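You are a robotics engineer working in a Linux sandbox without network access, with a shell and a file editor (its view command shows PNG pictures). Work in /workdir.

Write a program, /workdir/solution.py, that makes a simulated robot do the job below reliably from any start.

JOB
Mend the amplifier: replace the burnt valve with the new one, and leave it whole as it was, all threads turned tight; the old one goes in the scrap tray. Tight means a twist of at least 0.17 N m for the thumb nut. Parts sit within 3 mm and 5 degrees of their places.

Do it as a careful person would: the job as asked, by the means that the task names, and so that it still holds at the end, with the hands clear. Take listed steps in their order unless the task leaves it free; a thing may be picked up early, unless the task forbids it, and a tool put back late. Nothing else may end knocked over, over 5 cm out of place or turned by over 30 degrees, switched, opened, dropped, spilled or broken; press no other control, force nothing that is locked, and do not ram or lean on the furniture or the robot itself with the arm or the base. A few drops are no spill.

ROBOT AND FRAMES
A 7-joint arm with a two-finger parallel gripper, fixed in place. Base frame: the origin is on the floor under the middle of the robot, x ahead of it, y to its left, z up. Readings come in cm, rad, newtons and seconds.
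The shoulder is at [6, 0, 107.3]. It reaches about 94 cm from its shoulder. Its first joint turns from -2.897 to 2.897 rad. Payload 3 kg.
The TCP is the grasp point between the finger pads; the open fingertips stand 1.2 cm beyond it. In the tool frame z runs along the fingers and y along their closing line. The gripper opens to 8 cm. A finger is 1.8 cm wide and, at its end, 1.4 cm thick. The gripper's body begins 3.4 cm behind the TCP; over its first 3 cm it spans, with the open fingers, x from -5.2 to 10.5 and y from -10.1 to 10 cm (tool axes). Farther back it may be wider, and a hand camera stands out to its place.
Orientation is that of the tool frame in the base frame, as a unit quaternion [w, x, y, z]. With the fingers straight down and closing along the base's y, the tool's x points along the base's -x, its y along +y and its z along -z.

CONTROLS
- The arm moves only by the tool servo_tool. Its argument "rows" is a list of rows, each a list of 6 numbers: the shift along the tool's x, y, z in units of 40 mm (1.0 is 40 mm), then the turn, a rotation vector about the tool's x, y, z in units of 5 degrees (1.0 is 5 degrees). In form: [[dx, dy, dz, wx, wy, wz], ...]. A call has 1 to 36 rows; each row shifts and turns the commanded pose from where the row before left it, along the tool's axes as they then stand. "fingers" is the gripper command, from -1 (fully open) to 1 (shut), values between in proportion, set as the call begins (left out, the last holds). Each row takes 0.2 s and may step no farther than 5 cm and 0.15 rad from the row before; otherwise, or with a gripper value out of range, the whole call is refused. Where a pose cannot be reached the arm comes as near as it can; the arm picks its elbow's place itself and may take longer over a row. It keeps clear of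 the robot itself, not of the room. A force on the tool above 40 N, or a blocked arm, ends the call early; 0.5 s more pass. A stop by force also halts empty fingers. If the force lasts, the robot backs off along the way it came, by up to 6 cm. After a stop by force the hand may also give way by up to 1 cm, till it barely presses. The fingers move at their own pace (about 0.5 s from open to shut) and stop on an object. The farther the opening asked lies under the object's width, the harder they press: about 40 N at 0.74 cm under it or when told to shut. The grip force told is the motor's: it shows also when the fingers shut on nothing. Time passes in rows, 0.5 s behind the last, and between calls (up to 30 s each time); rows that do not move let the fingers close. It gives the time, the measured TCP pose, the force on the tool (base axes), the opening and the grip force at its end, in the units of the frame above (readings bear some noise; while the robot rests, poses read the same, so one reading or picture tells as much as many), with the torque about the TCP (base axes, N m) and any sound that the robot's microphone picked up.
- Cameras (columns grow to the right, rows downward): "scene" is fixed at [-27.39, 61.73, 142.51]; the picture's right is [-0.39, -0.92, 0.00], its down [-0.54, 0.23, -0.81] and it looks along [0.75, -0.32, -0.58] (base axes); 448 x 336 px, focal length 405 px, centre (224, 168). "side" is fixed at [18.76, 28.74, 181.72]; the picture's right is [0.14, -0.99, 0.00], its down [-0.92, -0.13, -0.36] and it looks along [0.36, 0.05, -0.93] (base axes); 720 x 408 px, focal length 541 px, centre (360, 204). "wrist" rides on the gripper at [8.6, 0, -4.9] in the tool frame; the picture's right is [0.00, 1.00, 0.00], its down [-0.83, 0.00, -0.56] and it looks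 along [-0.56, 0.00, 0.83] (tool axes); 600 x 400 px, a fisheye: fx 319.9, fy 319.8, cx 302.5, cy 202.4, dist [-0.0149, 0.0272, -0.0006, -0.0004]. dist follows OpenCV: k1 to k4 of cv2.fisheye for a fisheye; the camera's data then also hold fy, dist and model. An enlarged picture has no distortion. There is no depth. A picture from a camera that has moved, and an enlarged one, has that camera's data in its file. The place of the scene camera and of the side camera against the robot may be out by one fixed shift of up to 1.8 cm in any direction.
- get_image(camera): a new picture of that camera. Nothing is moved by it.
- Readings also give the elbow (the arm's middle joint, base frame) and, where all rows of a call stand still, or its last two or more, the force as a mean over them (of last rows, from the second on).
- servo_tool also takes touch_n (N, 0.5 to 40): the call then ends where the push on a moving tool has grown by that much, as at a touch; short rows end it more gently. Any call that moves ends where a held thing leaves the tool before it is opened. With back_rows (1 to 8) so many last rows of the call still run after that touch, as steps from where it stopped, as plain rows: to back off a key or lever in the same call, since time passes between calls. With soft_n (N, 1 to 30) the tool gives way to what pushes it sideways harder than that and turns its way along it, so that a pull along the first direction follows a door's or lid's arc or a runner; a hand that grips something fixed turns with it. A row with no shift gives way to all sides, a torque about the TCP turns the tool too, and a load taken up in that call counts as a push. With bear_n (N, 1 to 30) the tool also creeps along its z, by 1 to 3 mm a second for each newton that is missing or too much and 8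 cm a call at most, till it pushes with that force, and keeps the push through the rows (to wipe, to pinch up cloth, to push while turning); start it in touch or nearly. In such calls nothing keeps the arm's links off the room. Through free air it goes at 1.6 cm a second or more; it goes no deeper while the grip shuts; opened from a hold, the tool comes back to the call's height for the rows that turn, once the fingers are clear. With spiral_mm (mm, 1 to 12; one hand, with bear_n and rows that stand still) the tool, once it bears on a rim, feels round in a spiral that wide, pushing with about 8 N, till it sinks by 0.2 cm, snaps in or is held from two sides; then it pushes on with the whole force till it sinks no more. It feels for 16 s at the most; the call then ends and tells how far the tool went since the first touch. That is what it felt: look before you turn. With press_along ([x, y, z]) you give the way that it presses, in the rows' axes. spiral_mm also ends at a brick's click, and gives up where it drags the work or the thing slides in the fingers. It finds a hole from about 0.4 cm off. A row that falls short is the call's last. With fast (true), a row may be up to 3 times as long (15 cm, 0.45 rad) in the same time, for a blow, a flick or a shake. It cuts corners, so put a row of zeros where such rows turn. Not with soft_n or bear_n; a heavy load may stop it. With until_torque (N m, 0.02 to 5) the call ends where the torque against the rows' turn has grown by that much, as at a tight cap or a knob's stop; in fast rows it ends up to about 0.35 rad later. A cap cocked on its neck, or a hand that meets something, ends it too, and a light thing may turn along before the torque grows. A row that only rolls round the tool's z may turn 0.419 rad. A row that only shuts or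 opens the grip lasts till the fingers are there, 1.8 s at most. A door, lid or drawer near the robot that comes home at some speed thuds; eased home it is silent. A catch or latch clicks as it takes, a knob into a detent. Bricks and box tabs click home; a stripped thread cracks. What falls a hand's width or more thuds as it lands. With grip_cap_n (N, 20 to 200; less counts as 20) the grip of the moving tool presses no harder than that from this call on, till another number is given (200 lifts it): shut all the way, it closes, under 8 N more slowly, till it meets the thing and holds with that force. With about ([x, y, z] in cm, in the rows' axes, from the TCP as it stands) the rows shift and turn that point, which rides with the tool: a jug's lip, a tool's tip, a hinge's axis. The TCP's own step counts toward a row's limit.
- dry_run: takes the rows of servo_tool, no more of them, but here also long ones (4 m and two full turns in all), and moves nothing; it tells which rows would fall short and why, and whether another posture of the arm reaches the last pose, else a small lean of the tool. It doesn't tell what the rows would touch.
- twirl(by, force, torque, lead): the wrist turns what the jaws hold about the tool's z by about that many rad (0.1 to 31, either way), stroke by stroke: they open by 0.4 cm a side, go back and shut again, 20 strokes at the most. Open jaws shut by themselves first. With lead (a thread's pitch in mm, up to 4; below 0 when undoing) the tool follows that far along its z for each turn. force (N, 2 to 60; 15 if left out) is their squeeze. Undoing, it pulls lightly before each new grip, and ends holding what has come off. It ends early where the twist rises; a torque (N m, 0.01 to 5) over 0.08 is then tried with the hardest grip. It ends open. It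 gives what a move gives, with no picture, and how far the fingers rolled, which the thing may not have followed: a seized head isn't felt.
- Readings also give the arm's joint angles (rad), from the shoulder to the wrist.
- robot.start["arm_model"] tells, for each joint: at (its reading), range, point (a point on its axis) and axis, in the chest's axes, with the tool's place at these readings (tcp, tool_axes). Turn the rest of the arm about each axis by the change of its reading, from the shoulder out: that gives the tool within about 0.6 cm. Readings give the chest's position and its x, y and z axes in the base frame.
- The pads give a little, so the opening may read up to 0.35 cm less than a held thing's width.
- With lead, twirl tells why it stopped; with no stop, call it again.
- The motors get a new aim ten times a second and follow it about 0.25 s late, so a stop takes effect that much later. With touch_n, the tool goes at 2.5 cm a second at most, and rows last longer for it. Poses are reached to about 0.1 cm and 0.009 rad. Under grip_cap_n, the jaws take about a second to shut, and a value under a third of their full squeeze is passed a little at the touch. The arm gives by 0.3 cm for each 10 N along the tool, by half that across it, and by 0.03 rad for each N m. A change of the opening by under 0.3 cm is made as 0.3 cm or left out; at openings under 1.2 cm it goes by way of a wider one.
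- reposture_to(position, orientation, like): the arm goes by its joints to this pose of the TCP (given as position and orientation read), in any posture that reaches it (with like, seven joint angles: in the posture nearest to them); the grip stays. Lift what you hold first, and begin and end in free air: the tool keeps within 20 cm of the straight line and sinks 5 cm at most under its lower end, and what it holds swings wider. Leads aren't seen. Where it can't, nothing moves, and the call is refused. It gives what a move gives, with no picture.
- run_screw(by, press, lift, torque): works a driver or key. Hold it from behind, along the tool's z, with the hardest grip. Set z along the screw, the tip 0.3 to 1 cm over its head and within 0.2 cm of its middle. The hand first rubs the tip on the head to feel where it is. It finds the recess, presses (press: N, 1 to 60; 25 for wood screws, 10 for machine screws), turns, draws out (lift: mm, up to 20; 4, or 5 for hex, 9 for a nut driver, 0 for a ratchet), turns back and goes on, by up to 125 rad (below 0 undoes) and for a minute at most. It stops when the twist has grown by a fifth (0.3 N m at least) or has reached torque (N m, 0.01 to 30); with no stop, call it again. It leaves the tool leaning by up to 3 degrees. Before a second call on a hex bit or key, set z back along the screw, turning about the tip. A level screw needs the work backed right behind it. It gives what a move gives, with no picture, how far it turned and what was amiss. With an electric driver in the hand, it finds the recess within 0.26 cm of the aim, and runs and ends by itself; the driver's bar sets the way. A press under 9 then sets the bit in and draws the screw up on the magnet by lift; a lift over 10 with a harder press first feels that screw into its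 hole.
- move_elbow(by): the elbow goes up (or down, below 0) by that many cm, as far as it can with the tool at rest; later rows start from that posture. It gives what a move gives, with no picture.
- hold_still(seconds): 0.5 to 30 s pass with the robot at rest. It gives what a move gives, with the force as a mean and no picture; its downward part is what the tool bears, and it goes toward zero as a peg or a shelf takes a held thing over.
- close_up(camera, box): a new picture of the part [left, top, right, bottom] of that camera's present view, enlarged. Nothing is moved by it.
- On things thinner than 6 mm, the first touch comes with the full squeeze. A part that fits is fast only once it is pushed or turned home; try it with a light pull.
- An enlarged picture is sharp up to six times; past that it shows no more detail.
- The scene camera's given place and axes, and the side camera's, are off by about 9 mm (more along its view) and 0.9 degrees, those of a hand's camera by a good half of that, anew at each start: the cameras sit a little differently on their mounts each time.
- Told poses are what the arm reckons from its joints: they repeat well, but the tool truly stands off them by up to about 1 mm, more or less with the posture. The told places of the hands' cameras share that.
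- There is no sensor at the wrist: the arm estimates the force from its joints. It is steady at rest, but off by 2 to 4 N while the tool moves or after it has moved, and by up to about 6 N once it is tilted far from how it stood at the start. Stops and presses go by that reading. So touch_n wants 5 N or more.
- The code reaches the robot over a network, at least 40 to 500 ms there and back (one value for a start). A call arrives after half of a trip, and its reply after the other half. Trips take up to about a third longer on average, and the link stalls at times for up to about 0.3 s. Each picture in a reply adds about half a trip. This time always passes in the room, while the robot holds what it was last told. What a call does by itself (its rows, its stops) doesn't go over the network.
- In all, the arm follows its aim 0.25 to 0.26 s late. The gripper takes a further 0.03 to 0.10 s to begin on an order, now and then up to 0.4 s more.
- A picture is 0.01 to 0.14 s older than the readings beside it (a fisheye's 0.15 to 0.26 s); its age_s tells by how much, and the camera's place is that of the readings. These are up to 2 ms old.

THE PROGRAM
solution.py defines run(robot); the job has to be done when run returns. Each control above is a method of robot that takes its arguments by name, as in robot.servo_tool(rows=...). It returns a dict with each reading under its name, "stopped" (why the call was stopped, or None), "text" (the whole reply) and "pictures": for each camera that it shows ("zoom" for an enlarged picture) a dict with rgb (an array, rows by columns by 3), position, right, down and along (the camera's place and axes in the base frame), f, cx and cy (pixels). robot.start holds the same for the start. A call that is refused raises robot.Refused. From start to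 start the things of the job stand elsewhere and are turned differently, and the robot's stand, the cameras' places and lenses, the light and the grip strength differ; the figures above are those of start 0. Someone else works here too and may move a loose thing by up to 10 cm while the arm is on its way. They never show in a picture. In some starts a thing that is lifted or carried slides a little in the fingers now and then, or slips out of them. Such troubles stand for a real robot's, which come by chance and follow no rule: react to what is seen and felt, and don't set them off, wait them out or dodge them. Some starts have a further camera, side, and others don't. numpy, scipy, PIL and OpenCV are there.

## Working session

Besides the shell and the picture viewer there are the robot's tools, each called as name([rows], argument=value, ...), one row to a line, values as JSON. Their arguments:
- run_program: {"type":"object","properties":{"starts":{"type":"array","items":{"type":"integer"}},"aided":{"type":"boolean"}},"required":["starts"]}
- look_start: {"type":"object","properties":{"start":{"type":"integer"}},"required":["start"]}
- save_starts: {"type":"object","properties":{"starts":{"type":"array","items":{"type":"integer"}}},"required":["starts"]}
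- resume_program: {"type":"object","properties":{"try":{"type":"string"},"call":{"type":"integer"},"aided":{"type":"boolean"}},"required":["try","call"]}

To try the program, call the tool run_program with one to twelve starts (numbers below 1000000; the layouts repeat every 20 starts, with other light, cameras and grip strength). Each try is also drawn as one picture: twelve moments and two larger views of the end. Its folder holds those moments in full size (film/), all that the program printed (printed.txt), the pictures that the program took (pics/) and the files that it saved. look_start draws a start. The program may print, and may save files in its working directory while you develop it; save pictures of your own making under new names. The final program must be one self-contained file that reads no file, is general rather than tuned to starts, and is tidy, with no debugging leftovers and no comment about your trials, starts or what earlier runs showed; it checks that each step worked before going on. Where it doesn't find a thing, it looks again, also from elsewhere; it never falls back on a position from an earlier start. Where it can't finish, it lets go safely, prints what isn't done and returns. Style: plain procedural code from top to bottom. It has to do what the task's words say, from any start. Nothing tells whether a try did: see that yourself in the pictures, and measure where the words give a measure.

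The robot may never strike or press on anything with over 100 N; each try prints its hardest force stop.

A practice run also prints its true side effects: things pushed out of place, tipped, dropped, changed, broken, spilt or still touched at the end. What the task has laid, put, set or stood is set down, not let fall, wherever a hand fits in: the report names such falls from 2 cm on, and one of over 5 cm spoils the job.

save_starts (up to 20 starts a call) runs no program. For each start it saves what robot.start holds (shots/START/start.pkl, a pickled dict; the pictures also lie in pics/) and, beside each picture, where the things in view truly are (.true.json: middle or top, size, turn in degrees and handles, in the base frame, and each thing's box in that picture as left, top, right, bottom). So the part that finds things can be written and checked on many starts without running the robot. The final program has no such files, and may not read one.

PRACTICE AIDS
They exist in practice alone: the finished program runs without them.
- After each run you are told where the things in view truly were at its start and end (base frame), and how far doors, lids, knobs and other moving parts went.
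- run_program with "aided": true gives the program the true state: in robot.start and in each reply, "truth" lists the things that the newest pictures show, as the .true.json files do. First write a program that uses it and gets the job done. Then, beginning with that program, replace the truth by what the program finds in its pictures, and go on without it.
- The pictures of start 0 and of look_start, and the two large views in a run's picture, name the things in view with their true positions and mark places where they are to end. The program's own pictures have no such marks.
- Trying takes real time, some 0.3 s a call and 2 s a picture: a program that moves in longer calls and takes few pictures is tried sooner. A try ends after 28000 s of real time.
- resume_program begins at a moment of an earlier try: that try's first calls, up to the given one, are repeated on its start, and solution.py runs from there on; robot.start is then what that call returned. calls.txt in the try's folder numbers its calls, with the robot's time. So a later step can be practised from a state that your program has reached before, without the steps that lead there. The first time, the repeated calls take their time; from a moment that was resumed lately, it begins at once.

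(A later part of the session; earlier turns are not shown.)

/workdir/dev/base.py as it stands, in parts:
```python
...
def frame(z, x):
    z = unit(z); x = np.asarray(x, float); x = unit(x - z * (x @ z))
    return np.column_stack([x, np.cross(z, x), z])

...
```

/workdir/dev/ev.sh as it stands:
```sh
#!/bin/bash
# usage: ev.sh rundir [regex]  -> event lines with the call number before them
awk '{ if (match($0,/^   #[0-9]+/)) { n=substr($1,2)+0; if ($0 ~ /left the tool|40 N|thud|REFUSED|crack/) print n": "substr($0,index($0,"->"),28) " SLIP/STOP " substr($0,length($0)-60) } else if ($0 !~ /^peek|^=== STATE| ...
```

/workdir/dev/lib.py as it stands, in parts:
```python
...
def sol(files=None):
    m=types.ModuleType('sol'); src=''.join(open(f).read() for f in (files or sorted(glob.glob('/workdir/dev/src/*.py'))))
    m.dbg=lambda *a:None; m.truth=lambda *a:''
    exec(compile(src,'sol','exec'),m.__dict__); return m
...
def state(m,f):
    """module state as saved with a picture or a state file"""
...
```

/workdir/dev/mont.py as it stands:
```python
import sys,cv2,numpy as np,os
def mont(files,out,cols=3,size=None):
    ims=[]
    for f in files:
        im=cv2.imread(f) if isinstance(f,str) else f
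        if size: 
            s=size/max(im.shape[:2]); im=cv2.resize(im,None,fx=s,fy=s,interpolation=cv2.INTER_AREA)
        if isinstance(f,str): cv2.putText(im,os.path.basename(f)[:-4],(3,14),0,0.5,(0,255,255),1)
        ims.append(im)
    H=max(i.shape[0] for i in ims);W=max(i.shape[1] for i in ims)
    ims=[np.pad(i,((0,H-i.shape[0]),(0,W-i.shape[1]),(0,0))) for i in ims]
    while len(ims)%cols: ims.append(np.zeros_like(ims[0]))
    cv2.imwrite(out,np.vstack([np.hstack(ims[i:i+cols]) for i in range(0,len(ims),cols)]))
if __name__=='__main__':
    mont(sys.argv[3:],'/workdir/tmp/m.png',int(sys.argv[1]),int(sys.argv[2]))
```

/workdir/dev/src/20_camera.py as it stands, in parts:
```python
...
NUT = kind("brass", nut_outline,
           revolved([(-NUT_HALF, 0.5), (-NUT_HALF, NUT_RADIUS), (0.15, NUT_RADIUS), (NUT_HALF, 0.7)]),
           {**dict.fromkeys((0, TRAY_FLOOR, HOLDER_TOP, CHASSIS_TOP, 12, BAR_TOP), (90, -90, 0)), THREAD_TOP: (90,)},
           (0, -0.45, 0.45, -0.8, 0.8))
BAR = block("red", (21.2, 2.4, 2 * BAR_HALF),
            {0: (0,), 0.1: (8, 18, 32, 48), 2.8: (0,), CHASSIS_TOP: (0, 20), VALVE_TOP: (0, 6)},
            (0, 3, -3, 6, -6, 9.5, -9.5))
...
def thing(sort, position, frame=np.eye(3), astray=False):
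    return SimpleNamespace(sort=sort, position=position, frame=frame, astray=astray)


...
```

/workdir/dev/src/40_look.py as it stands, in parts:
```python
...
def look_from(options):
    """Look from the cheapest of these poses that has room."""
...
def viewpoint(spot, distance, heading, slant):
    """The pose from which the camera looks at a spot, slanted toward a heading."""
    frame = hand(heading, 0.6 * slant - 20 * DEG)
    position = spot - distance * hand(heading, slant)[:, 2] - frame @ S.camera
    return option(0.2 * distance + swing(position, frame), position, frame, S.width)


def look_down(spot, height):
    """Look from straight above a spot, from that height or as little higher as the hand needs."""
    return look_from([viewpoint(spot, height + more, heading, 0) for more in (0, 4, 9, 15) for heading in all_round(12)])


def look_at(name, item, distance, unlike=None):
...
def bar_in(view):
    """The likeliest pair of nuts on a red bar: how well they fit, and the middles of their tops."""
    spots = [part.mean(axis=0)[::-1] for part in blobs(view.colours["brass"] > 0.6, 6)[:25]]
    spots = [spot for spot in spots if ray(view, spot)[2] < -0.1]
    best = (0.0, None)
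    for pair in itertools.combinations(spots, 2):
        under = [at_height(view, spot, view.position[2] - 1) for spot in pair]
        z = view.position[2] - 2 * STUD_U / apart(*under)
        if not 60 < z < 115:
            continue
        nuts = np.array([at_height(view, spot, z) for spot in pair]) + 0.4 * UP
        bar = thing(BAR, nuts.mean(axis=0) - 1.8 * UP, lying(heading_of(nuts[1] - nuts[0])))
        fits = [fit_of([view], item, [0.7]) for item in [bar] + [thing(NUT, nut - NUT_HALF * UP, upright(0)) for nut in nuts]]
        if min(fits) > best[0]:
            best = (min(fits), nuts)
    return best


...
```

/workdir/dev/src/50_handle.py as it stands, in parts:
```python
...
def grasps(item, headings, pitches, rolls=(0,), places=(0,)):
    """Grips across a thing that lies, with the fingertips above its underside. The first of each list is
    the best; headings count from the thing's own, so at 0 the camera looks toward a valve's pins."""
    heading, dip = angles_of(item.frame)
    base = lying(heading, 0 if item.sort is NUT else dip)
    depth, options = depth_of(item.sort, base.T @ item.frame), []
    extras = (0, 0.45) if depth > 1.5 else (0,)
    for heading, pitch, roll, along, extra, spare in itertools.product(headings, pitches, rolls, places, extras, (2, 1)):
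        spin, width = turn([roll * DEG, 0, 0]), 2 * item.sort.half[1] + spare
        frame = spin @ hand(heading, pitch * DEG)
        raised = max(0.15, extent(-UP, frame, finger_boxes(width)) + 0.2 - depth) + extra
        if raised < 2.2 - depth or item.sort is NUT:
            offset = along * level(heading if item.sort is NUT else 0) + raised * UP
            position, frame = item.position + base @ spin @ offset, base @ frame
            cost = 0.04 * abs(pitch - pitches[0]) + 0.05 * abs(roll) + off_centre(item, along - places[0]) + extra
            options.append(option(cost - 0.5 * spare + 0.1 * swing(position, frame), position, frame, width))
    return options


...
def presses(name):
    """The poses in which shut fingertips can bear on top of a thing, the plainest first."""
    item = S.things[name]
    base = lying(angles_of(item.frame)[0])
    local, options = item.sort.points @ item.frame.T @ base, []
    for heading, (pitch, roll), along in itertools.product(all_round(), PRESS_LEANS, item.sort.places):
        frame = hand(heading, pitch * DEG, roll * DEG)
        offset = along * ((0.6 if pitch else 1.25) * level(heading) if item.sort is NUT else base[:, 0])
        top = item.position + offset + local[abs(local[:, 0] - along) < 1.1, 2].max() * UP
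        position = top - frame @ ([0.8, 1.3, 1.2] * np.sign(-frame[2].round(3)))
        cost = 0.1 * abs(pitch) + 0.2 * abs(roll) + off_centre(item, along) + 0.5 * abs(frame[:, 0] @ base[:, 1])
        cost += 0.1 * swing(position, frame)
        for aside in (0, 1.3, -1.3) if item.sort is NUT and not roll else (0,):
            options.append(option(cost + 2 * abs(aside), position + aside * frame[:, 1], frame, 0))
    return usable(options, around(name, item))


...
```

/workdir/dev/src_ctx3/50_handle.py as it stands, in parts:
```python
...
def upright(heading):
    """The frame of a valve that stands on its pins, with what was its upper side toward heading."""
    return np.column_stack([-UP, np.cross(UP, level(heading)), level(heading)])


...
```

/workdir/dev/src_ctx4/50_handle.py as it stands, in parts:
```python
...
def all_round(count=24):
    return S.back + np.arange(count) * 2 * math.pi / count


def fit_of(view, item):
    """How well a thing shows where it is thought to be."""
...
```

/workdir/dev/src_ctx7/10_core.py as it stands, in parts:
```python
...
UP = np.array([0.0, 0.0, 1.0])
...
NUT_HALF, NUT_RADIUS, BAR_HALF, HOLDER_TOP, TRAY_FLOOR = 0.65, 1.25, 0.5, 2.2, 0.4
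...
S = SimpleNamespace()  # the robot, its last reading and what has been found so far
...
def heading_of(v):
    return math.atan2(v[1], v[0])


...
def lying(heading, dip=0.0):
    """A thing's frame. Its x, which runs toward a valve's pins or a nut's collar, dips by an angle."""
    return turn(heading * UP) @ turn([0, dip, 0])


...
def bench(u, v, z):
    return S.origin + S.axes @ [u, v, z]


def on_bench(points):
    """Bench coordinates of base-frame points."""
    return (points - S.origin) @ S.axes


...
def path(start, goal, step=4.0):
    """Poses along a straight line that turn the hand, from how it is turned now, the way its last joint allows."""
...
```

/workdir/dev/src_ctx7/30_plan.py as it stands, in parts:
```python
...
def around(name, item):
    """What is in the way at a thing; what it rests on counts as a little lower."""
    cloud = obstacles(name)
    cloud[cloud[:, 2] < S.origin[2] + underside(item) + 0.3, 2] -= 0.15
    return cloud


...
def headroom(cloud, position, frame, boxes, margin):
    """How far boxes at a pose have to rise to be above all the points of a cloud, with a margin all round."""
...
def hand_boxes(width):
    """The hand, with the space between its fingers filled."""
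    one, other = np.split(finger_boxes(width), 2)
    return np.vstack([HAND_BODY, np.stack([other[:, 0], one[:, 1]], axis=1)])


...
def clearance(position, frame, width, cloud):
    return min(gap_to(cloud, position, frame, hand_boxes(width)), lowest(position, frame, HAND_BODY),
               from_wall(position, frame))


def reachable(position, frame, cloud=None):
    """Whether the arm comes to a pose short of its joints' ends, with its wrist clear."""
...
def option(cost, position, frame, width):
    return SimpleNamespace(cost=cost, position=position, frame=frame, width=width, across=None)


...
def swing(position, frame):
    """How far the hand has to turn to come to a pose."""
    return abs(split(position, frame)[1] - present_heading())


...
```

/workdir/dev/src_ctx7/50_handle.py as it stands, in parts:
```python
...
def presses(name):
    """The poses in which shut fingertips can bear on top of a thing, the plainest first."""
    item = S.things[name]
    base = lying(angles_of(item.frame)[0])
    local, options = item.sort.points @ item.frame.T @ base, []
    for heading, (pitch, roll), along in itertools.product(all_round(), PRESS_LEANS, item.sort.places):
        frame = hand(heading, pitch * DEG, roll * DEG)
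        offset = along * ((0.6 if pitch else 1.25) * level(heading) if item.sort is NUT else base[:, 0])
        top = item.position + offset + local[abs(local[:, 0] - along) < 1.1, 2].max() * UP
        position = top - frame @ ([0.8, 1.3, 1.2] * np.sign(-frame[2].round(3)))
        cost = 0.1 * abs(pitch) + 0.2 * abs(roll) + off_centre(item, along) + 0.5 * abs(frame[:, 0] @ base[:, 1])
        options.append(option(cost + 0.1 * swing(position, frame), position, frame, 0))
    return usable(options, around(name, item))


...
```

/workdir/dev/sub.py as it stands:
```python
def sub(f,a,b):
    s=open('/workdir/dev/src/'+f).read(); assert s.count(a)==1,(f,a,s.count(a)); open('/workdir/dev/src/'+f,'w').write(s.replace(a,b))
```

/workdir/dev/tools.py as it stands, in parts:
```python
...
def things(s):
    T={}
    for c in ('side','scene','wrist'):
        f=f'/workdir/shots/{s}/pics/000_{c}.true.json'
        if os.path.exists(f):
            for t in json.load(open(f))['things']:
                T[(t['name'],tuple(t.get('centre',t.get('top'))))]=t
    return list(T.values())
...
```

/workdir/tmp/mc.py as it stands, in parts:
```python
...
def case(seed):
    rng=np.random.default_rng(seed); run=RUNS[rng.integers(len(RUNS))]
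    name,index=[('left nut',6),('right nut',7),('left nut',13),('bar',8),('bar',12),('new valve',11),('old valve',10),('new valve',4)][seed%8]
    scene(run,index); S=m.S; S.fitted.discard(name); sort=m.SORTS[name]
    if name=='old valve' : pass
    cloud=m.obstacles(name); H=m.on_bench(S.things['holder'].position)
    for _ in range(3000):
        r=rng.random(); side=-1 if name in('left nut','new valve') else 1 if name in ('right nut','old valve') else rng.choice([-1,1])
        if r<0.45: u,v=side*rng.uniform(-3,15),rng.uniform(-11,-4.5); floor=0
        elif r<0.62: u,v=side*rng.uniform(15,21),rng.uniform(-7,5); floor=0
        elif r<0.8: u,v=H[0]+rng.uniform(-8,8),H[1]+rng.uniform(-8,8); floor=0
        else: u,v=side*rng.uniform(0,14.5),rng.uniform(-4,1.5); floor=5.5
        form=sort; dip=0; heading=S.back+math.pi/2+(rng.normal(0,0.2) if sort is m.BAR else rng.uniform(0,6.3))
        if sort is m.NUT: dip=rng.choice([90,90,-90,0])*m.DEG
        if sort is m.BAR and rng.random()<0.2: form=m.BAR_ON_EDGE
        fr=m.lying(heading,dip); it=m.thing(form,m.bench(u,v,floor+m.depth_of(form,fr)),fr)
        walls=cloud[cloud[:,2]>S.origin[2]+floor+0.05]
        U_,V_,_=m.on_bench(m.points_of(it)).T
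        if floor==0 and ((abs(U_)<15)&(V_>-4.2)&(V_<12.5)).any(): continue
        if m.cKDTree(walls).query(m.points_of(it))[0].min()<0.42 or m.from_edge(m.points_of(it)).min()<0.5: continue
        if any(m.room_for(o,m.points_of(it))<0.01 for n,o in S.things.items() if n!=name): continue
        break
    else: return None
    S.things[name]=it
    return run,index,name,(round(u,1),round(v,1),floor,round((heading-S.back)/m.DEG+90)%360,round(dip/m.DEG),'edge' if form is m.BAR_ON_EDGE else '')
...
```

```bash
cd /workdir && cat dev/build.sh dev/lib.py dev/sabotage.py; ls tmp/*.py | head -80; W=150 dev/ev.sh runs/041_start108 | tail -30
```

```text
#!/bin/bash
# usage: build.sh [dev [extra.py]] | final
cd /workdir
if [ "$1" = final ]; then
  cat dev/src/*.py | grep -v '^\s*dbg(' > solution.py
else
  cat dev/src/*.py $2 dev/debug.py > solution.py
fi
python3 -m py_compile solution.py
import pickle,glob,numpy as np,cv2,math,sys,os,re,importlib.util,types
sys.path.insert(0,'/workdir/dev')
import tools
from mont import mont
class _U(pickle.Unpickler):
    def persistent_load(self,k): return k
def loadp(f):
    p,st=_U(open(f,'rb')).load(); p['rgb']=cv2.imdecode(np.frombuffer(p['rgb'],np.uint8),1); return p,st
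def surv(s): return sorted(glob.glob(f'/workdir/runs/01[789]_start{s}/p0*.pkl'))
def sol(files=None):
    m=types.ModuleType('sol'); src=''.join(open(f).read() for f in (files or sorted(glob.glob('/workdir/dev/src/*.py'))))
    m.dbg=lambda *a:None; m.truth=lambda *a:''
    exec(compile(src,'sol','exec'),m.__dict__); return m
def bgr(a): return np.ascontiguousarray(a[:,:,::-1])
def layout(m,s):
    """put layout s into module m's state, as after survey"""
    L=pickle.load(open('/workdir/tmp/layouts.pkl','rb'))[s]; S=m.S; st=tools.start(s); o,u,v=tools.amp(s)
    m.read_arm_model(st); S.holding=None; S.heard=''; m.take_reading(st); m.aim_at_reading()
    m.set_bench(np.array([o+[0,0,90.2]-9.2*u,o+[0,0,90.2]+9.2*u])); S.front=-21
    S.fixtures = S.origin + np.vstack([m.box_points(*box) for box in m.AMPLIFIER] + [m.BEHIND]+[np.array([(a,b,z) for a in range(-60,-50) for b in range(-15,16) for z in (2,4.5)])]) @ S.axes.T
    S.things={"bar": m.thing(m.BAR, m.bench(0, 0, m.BAR_TOP - 0.5), S.axes),'tray':m.thing(m.TRAY,m.bench(26,-1,1.5),m.turn(S.back*m.UP)),'holder':m.thing(m.HOLDER,*L['holder']),'new valve':m.thing(m.NEW_VALVE,*L['valve'])}
    for side, u in (("left", -1), ("right", 1)):
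        S.things[side + " nut"] = m.thing(m.NUT, m.bench(u * 9.2, 0, 15.55))
        S.things[side + " valve"] = m.thing(m.NEW_VALVE, m.bench(u * 3.6, 0, 9.15), m.upright(S.back))
    S.joints=m.posture(m.bench(-20,-10,20),m.hand(S.back)); S.position=m.bench(-20,-10,20); S.frame=m.hand(S.back); m.aim_at_reading()
    S.camera=np.array([8.6,0,-4.9]); S.place={'new valve':'loose'}
def restore(m,f,s):
    """module state as at picture file f of start s"""
    p,st=loadp(f); S=m.S; vars(S).update(st)
    for name,it in list(getattr(S,'things',{}).items())+([(S.holding,S.grip)] if S.holding else []):
        old=not isinstance(it.sort,str); it.sort=m.FORMS.get(name,[m.NEW_VALVE])[0]
        if old:
            it.astray=False
            if it.sort is m.NUT: it.frame=it.frame@m.upright(0)
    if not hasattr(S,'clutter') and hasattr(S,'fixtures'):
        S.clutter=m.cKDTree(S.fixtures[m.on_bench(S.fixtures)[:,0]<-45][:,:2])
    view=m.corrected(m.view_of(p),S.frame,S.camera_error)
    for low,high in m.finger_boxes(S.width): m.hide(view,S.position+m.box_points(low-0.1,high+0.1)@S.frame.T)
    return p,view
def pfiles(run): return sorted(glob.glob(run+'/p[0-9]*.pkl'),key=lambda f:int(os.path.basename(f)[1:-4]))

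KEYS={'bar':'retainer bar','old valve':'burnt valve','new valve':'valve','holder':'valve holder','tray':'scrap tray'}
def nearest(st,name,pos):
    c=[t for t in st.get('truth',[]) if t['name']==KEYS.get(name,'thumb nut')]
    return min(c,key=lambda t:np.linalg.norm(np.array(t.get('centre',t.get('top')))-pos)) if c else None
def state(m,f):
    """module state as saved with a picture or a state file"""
    class U(pickle.Unpickler):
        def persistent_load(self,k): return getattr(m,k)
    x=U(open(f,'rb')).load(); vars(m.S).update(x['S'] if isinstance(x,dict) else x[1])
    if not isinstance(x,dict):
        p=x[0]; p['rgb']=cv2.imdecode(np.frombuffer(p['rgb'],np.uint8),1)
        view=m.corrected(m.view_of(p),m.S.frame,m.S.camera_error)
        for low,high in m.finger_boxes(m.S.width): m.hide(view,m.S.position+m.box_points(low-0.1,high+0.1)@m.S.frame.T)
        return p,view


# ======== development only: drops held things on purpose
import zlib as _zlib
_SAB = SimpleNamespace(rng=None, left=None, count=0, per={})
_SAB_P, _SAB_MAX, _SAB_SALT = 0.4, 4, 1
_servo0, _grip0 = servo, grip
def grip(name):
    _grip0(name)
    if _SAB.rng is None:
        _SAB.rng = np.random.default_rng(_zlib.crc32(S.camera_error.tobytes()) + _SAB_SALT)
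    _SAB.left = _SAB.rng.uniform(2.5, 30) if _SAB.rng.random() < _SAB_P and _SAB.count < _SAB_MAX and _SAB.per.get(name, 0) < 2 else None

def servo(rows, **options):
    if S.holding and _SAB.left is not None and not options:
        way = np.cumsum([4 * np.linalg.norm(r[:3]) for r in rows])
        if way[-1] > _SAB.left:
            k = int(np.argmax(way > _SAB.left)) + 1
            _SAB.left = None; _SAB.count += 1; _SAB.per[S.holding] = _SAB.per.get(S.holding, 0) + 1
            _servo0(rows[:k])
            dbg("!!! SABOTAGE", S.holding, on_bench(S.position).round(1))
            print("sabotage", S.holding)
            S.robot.servo_tool(rows=[STILL], fingers=1 - (S.width + 0.7) / 4)
            return _servo0([STILL], fingers=1.0)
        _SAB.left -= way[-1]
    return _servo0(rows, **options)
tmp/extra.py
tmp/gc.py
tmp/inhand.py
tmp/inhand2.py
tmp/landings.py
tmp/mc.py
tmp/mc2.py
tmp/mc3.py
tmp/r1.py
tmp/r2.py
tmp/r3.py
tmp/r4.py
tmp/r5.py
tmp/r6.py
tmp/resume.py
tmp/slips.py
tmp/t1.py
tmp/t10.py
tmp/t11.py
tmp/t12.py
tmp/t2.py
tmp/t3.py
tmp/t4.py
tmp/t5.py
tmp/t6.py
tmp/t7.py
tmp/t8.py
tmp/t9.py
tmp/t_brass.py
tmp/t_c.py
tmp/t_gap.py
tmp/t_map.py
tmp/t_wood.py
tmp/w1.py
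tmp/w2.py
tmp/w3.py
tmp/x1.py
tmp/x_bar.py
209: !!! mishap the left nut cannot be got at
211: === step take_nut_off (-1,)
218: sight left nut [-9.16 -5.96 0.65] [ 45. -90.] 0.71 0.63 T[-9.2 -6.1 0.5] -121 t180
218: !!! mishap the left nut cannot be got at
220: === step take_nut_off (-1,)
226: sight left nut [-9.16 -5.98 0.65] [ 45. -90.] 0.72 0.67 T[-9.2 -6.1 0.5] -121 t180
226: !!! mishap the left nut cannot be got at
228: === step take_nut_off (-1,)
234: sight left nut [-9.17 -5.97 0.65] [ 45. -90.] 0.54 0.56 T[-9.2 -6.1 0.5] -121 t180
234: !!! mishap the left nut cannot be got at
236: === step take_nut_off (-1,)
243: sight left nut [-9.14 -5.98 0.65] [ 45. -90.] 0.69 0.61 T[-9.2 -6.1 0.5] -121 t180
243: !!! mishap the left nut cannot be got at
245: === step take_nut_off (-1,)
251: sight left nut [-9.14 -5.99 0.65] [ 45. -90.] 0.74 0.67 T[-9.2 -6.1 0.5] -121 t180
251: !!! mishap the left nut cannot be got at
253: === step take_nut_off (-1,)
259: sight left nut [-9.13 -5.96 0.65] [ 45. -90.] 0.6 0.57 T[-9.2 -6.1 0.5] -121 t180
259: !!! mishap the left nut cannot be got at
261: === step take_nut_off (-1,)
267: sight left nut [-9.15 -5.96 0.65] [ 45. -90.] 0.65 0.64 T[-9.2 -6.1 0.5] -121 t180
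267: !!! mishap the left nut cannot be got at
269: === step take_nut_off (-1,)
275: sight left nut [-9.15 -5.95 0.65] [ 45. -90.] 0.68 0.62 T[-9.2 -6.1 0.5] -121 t180
275: !!! mishap the left nut cannot be got at
277: === step take_nut_off (-1,)
283: sight left nut [-9.13 -5.93 0.65] [ 45. -90.] 0.64 0.6 T[-9.2 -6.1 0.5] -121 t180
283: !!! mishap the left nut cannot be got at
285: === step let_go ()
286: cpu 67
```

```bash
cd /workdir && cat > tmp/t108.py <<'EOF'
import sys; sys.path.insert(0,'dev')
from lib import *
m=sol(); S=m.S
p,view=state(m,'runs/041_start108/p185.pkl')
name='left nut'
S.things[name]=m.thing(m.NUT,m.bench(-9.11,-5.97,0.65),m.lying(0,-90*m.DEG))
item=S.things[name]
cloud=m.around(name,item)
got=[]
m_us=m.usable
m.usable=lambda o,c,least=.25: o
opts=m.presses(name)
print(len(opts))
res=[]
for o in opts:
    c=m.clearance(o.position,o.frame,0,cloud[::5])
    if c>0.05:
        c=m.clearance(o.position,o.frame,0,cloud)
        h=m.headroom(cloud,o.position,o.frame,m.hand_boxes(0),0.125)
        r=[m.reachable(o.position+z*m.UP,o.frame,cloud) for z in (0,8)]
        res.append((c,h,r,(o.frame[:,2]@S.axes).round(2),(o.frame[:,0]@S.axes).round(2),m.on_bench(o.position).round(1)))
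res.sort(key=lambda r:-r[0])
for r in res[:30]: print(round(r[0],2),round(r[1],2),*r[2:])
print(m.on_bench(S.shoulder))
for n,t in S.things.items(): print(n,m.on_bench(t.position).round(1))
EOF
python3 tmp/t108.py
```

```text
3600
0.68 -5.21 [False, False] [ 0.    0.71 -0.71] [0.   0.71 0.71] [-10.4  -6.7   2.7]
0.48 -5.0 [False, False] [ 0.    0.71 -0.71] [0.   0.71 0.71] [-10.4  -6.5   2.7]
0.46 -5.87 [False, False] [ 0.04  0.75 -0.66] [0.35 0.61 0.71] [-10.3  -6.5   3. ]
0.44 -5.25 [False, False] [-0.16  0.73 -0.66] [0.18 0.68 0.71] [-10.2  -6.8   3. ]
0.43 -4.89 [False, False] [ 0.18  0.68 -0.71] [0.18 0.68 0.71] [-10.6  -6.4   2.7]
0.41 -1.96 [False, False] [-0.18  0.68 -0.71] [-0.18  0.68  0.71] [-10.2  -7.    2.7]
0.33 -5.04 [False, False] [-0.16  0.73 -0.66] [0.18 0.68 0.71] [-10.1  -6.5   3. ]
0.32 -5.66 [False, False] [ 0.04  0.75 -0.66] [0.35 0.61 0.71] [-10.2  -6.3   3. ]
0.29 -1.75 [False, False] [-0.18  0.68 -0.71] [-0.18  0.68  0.71] [-10.2  -6.8   2.7]
0.28 3.03 [False, False] [ 0.18  0.68 -0.71] [0.18 0.68 0.71] [-10.5  -6.2   2.7]
0.27 -0.21 [False, False] [ 0.    0.71 -0.71] [0.   0.71 0.71] [-10.4  -6.3   2.7]
0.26 -4.77 [False, False] [-0.16  0.73 -0.66] [0.18 0.68 0.71] [-10.   -6.3   3. ]
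0.2 2.51 [False, False] [ 0.04  0.75 -0.66] [0.35 0.61 0.71] [-10.1  -6.    3. ]
0.18 2.61 [False, False] [ 0.23  0.71 -0.66] [0.5  0.5  0.71] [-10.4  -6.1   3. ]
0.14 3.23 [False, False] [ 0.35  0.61 -0.71] [0.35 0.61 0.71] [-10.6  -6.    2.7]
0.12 3.45 [np.True_, np.True_] [ 0.13  0.48 -0.87] [-0.22 -0.84 -0.5 ] [-10.5  -6.    2.7]
0.1 0.03 [False, False] [-0.18  0.68 -0.71] [-0.18  0.68  0.71] [-10.3  -6.6   2.7]
0.1 0.03 [np.True_, np.True_] [ 0.    0.5  -0.87] [-0.   -0.87 -0.5 ] [-10.4  -6.4   2.7]
0.09 2.78 [False, False] [ 0.04  0.75 -0.66] [0.35 0.61 0.71] [-10.   -5.8   3. ]
0.09 3.3 [False, False] [ 0.18  0.68 -0.71] [0.18 0.68 0.71] [-10.4  -5.9   2.7]
0.08 1.94 [False, False] [ 0.    0.71 -0.71] [0.   0.71 0.71] [-10.4  -6.    2.7]
0.06 0.27 [False, False] [-0.16  0.73 -0.66] [0.18 0.68 0.71] [-10.  -6.   3.]
0.03 2.82 [False, False] [ 0.23  0.71 -0.66] [0.5  0.5  0.71] [-10.3  -6.    3. ]
0.03 3.57 [np.True_, np.True_] [ 0.13  0.48 -0.87] [-0.22 -0.84 -0.5 ] [-10.4  -5.8   2.7]
0.02 3.57 [False, False] [ 0.18  0.68 -0.71] [0.18 0.68 0.71] [-10.4  -5.6   2.7]
0.0 0.92 [np.True_, np.True_] [ 0.    0.17 -0.98] [-0.   -0.98 -0.17] [-10.4  -5.9   2.6]
0.0 3.69 [np.True_, np.True_] [ 0.    0.34 -0.94] [-0.   -0.94 -0.34] [-10.4  -5.6   2.7]
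0.0 0.39 [np.True_, np.True_] [ 0.    0.34 -0.94] [-0.   -0.94 -0.34] [-10.4  -5.9   2.7]
0.0 0.31 [np.True_, np.True_] [ 0.    0.34 -0.94] [-0.   -0.94 -0.34] [-10.4  -6.1   2.7]
0.0 0.3 [np.True_, np.True_] [ 0.    0.5  -0.87] [-0.   -0.87 -0.5 ] [-10.4  -5.9   2.7]
[-30.23900157 -56.64650476  33.20988536]
bar [ 0.  -0.  14.4]
left nut [-9.1 -6.   0.7]
left valve [-3.6 -0.   9.2]
right nut [ 9.2 -0.  15.5]
right valve [ 3.6 -0.   9.2]
tray [26.  -0.5  1.5]
holder [-25.   -4.    1.1]
new valve [-25.   -4.1   5.3]
```

```bash
cd /workdir && cp -r dev/src dev/src_ctx8 && python3 - <<'EOF'
import sys; sys.path.insert(0,'dev')
from sub import sub
sub('50_handle.py','''        cost += 0.1 * swing(position, frame)
        for aside in (0, 1.3, -1.3) if item.sort is NUT and not roll else (0,):
            options.append(option(cost + 2 * abs(aside), position + aside * frame[:, 1], frame, 0))
''','''        options.append(option(cost + 0.1 * swing(position, frame), position, frame, 0))
''')
EOF
sed -i 's/m.SORTS\[name\]/m.FORMS[name][0]/' tmp/mc.py; cat dev/debug.py; dev/build.sh dev dev/sabotage.py; awk 'length>120 && !/dbg\(/ {print FILENAME": "FNR": "length}' dev/src/*.py
```

```text
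# ======== development only
_logfile = open("log.txt", "w")
def dbg(*a):
    print(*a, file=_logfile, flush=True)

def peek():
    look()
    return "peek"

_KEYS = {'bar': 'retainer bar', 'old valve': 'burnt valve', 'new valve': 'valve', 'holder': 'valve holder', 'tray': 'scrap tray'}
def truth(name):
    c = [t for t in getattr(S, "truth", []) if t["name"] == _KEYS.get(name, "thumb nut")]
    others = [it.position for n, it in S.things.items() if n != name and not it.astray and n[-3:] == name[-3:] and n != "old valve" and name != "old valve"]
    c = [t for t in c if all(np.linalg.norm(np.array(t.get("centre", t.get("top"))) - p) > 1.2 for p in others)]
    if not c: return "T?"
    t = min(c, key=lambda t: np.linalg.norm(np.array(t.get("centre", t.get("top"))) - S.things[name].position))
    return "T%s %d t%d" % (on_bench(np.array(t.get("centre", t.get("top")))).round(1), (t["yaw"] - S.back / DEG + 270) % 360 - 180, t.get("tilt", 0))

import pickle as _pk, io as _io
_SORTS = {k: v for k, v in globals().items() if isinstance(v, SimpleNamespace) and hasattr(v, "outline")}
def _dump(obj, path):
    class P(_pk.Pickler):
        def persistent_id(self, o):
            return next((k for k, v in _SORTS.items() if v is o), None) if isinstance(o, SimpleNamespace) else None
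    with open(path, "wb") as f: P(f).dump(obj)
def _loads(b):
    class U(_pk.Unpickler):
        def persistent_load(self, k): return _SORTS[k]
    return U(_io.BytesIO(b)).load()

class _Log:
    def __init__(self, robot):
        self._r = robot; self.Refused = robot.Refused; self.start = robot.start; self.n = 0; self.saved = 0
    def __getattr__(self, name):
        f = getattr(self._r, name)
        def call(**kw):
            import sys
            fr, who = sys._getframe(1), []
            while fr and len(who) < 12:
                if fr.f_code.co_name not in ("servo", "move", "call", "_run", "run", "<module>", "<lambda>"): who.append(fr.f_code.co_name)
                if fr.f_code.co_name == "run": break
                fr = fr.f_back
            full = "<".join(who); who = "<".join([w for w in who if w not in ("go", "carry_out", "look_past")][:3])
            try:
                r = f(**kw)
            except Exception as e:
                self.n += 1
                dbg("   #%d %s REFUSED %s [%s]" % (self.n, name, e, who)); raise
            self.n += 1
            if "truth" in r: S.truth = r["truth"]
            if "position" in r:
                p = np.array(r["position"])
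                b = np.round(on_bench(p), 2).tolist() if hasattr(S, "origin") else p
                o = {k: (len(v) if k == "rows" else round(v, 2) if isinstance(v, float) else v) for k, v in kw.items() if k not in ("like", "position", "orientation")}
                dbg("   #%d %.0fs %s %s -> %s F%s Mz%.2f w%.2f g%.0f q%s %s %s [%s]" % (self.n, r["t"], name[:6], o, b, r["ft_force"], r["moment"][2], r["gripper_width"], r["grip_force"], np.round(r["joint angles"], 2).tolist(), (r["stopped"] or "")[:110], r.get("heard") or "", who))
            else:
                dbg("   #%d %s %s [%s]" % (self.n, name, {k: v for k, v in kw.items() if k != "rows"}, who))
                if r.get("pictures"):
                    import pickle
                    pic = dict(next(iter(r["pictures"].values())))
                    pic["rgb"] = cv2.imencode(".png", pic["rgb"])[1].tobytes()
                    st = {k: v for k, v in vars(S).items() if k not in ("robot", "reading", "views", "maps")}
                    st["reading"] = {k: v for k, v in getattr(S, "reading", {}).items() if k != "pictures"}
                    st["who"] = full
                    _dump((pic, st), "p%03d.pkl" % self.n)
            return r
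        return call

_run = run
def run(robot):
    import time
    try:
        _run(_Log(robot))
        dbg("cpu", round(time.process_time()))
    except Exception as e:
        import traceback
        dbg(traceback.format_exc()); print("CRASH", repr(e)[:100])

# resume support: the state is saved before each top-level step
_carry_out, _depth, _index = carry_out, [0], [0]
def carry_out(step, *a):
    if _depth[0] == 0:
        _index[0] += 1
        if "RESUME" in globals():
            st = _loads(RESUME)
            if _index[0] < st["index"]: return True
            if _index[0] == st["index"]:
                vars(S).update(st["S"]); S.robot.n = st["n"]
        _dump({"index": _index[0], "n": S.robot.n, "S": {k: v for k, v in vars(S).items() if k not in ("robot", "reading")}}, "state_%02d.pkl" % _index[0])
        dbg("=== STATE", _index[0], "call", S.robot.n)
    _depth[0] += 1
    try:
        return _carry_out(step, *a)
    finally:
        _depth[0] -= 1
if "RESUME" in globals():
    read_arm_model = lambda start: None
    _run0 = run
    def run(robot):
        robot.start.setdefault("pictures", {})
        robot.start["pictures"] = {"wrist": {"position": [0, 0, 0]}}
        _run0(robot)
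dev/src/40_look.py: 46: 121
dev/src/40_look.py: 78: 126
dev/src/50_handle.py: 96: 121
```

```bash
cd /workdir && python3 - <<'EOF'
import sys; sys.path.insert(0,'dev')
from sub import sub
sub('40_look.py','''    return look_from([viewpoint(spot, height + more, heading, 0) for more in (0, 4, 9, 15) for heading in all_round(12)])
''','''    return look_from([viewpoint(spot, height + more, heading, 0)
                      for more in (0, 4, 9, 15) for heading in all_round(12)])
''')
sub('40_look.py','''        bar = thing(BAR, nuts.mean(axis=0) - 1.8 * UP, lying(heading_of(nuts[1] - nuts[0])))
        fits = [fit_of([view], item, [0.7]) for item in [bar] + [thing(NUT, nut - NUT_HALF * UP, upright(0)) for nut in nuts]]
''','''        parts = [thing(NUT, nut - NUT_HALF * UP, upright(0)) for nut in nuts]
        parts.append(thing(BAR, nuts.mean(axis=0) - 1.8 * UP, lying(heading_of(nuts[1] - nuts[0]))))
        fits = [fit_of([view], part, [0.7]) for part in parts]
''')
sub('50_handle.py','''    for heading, pitch, roll, along, extra, spare in itertools.product(headings, pitches, rolls, places, extras, (2, 1)):
''','''    choices = itertools.product(headings, pitches, rolls, places, extras, (2, 1))
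    for heading, pitch, roll, along, extra, spare in choices:
''')
EOF
dev/build.sh dev dev/sabotage.py; awk 'length>120 && !/dbg\(/ {print FILENAME": "FNR": "length}' dev/src/*.py
```

```text
(no output)
```

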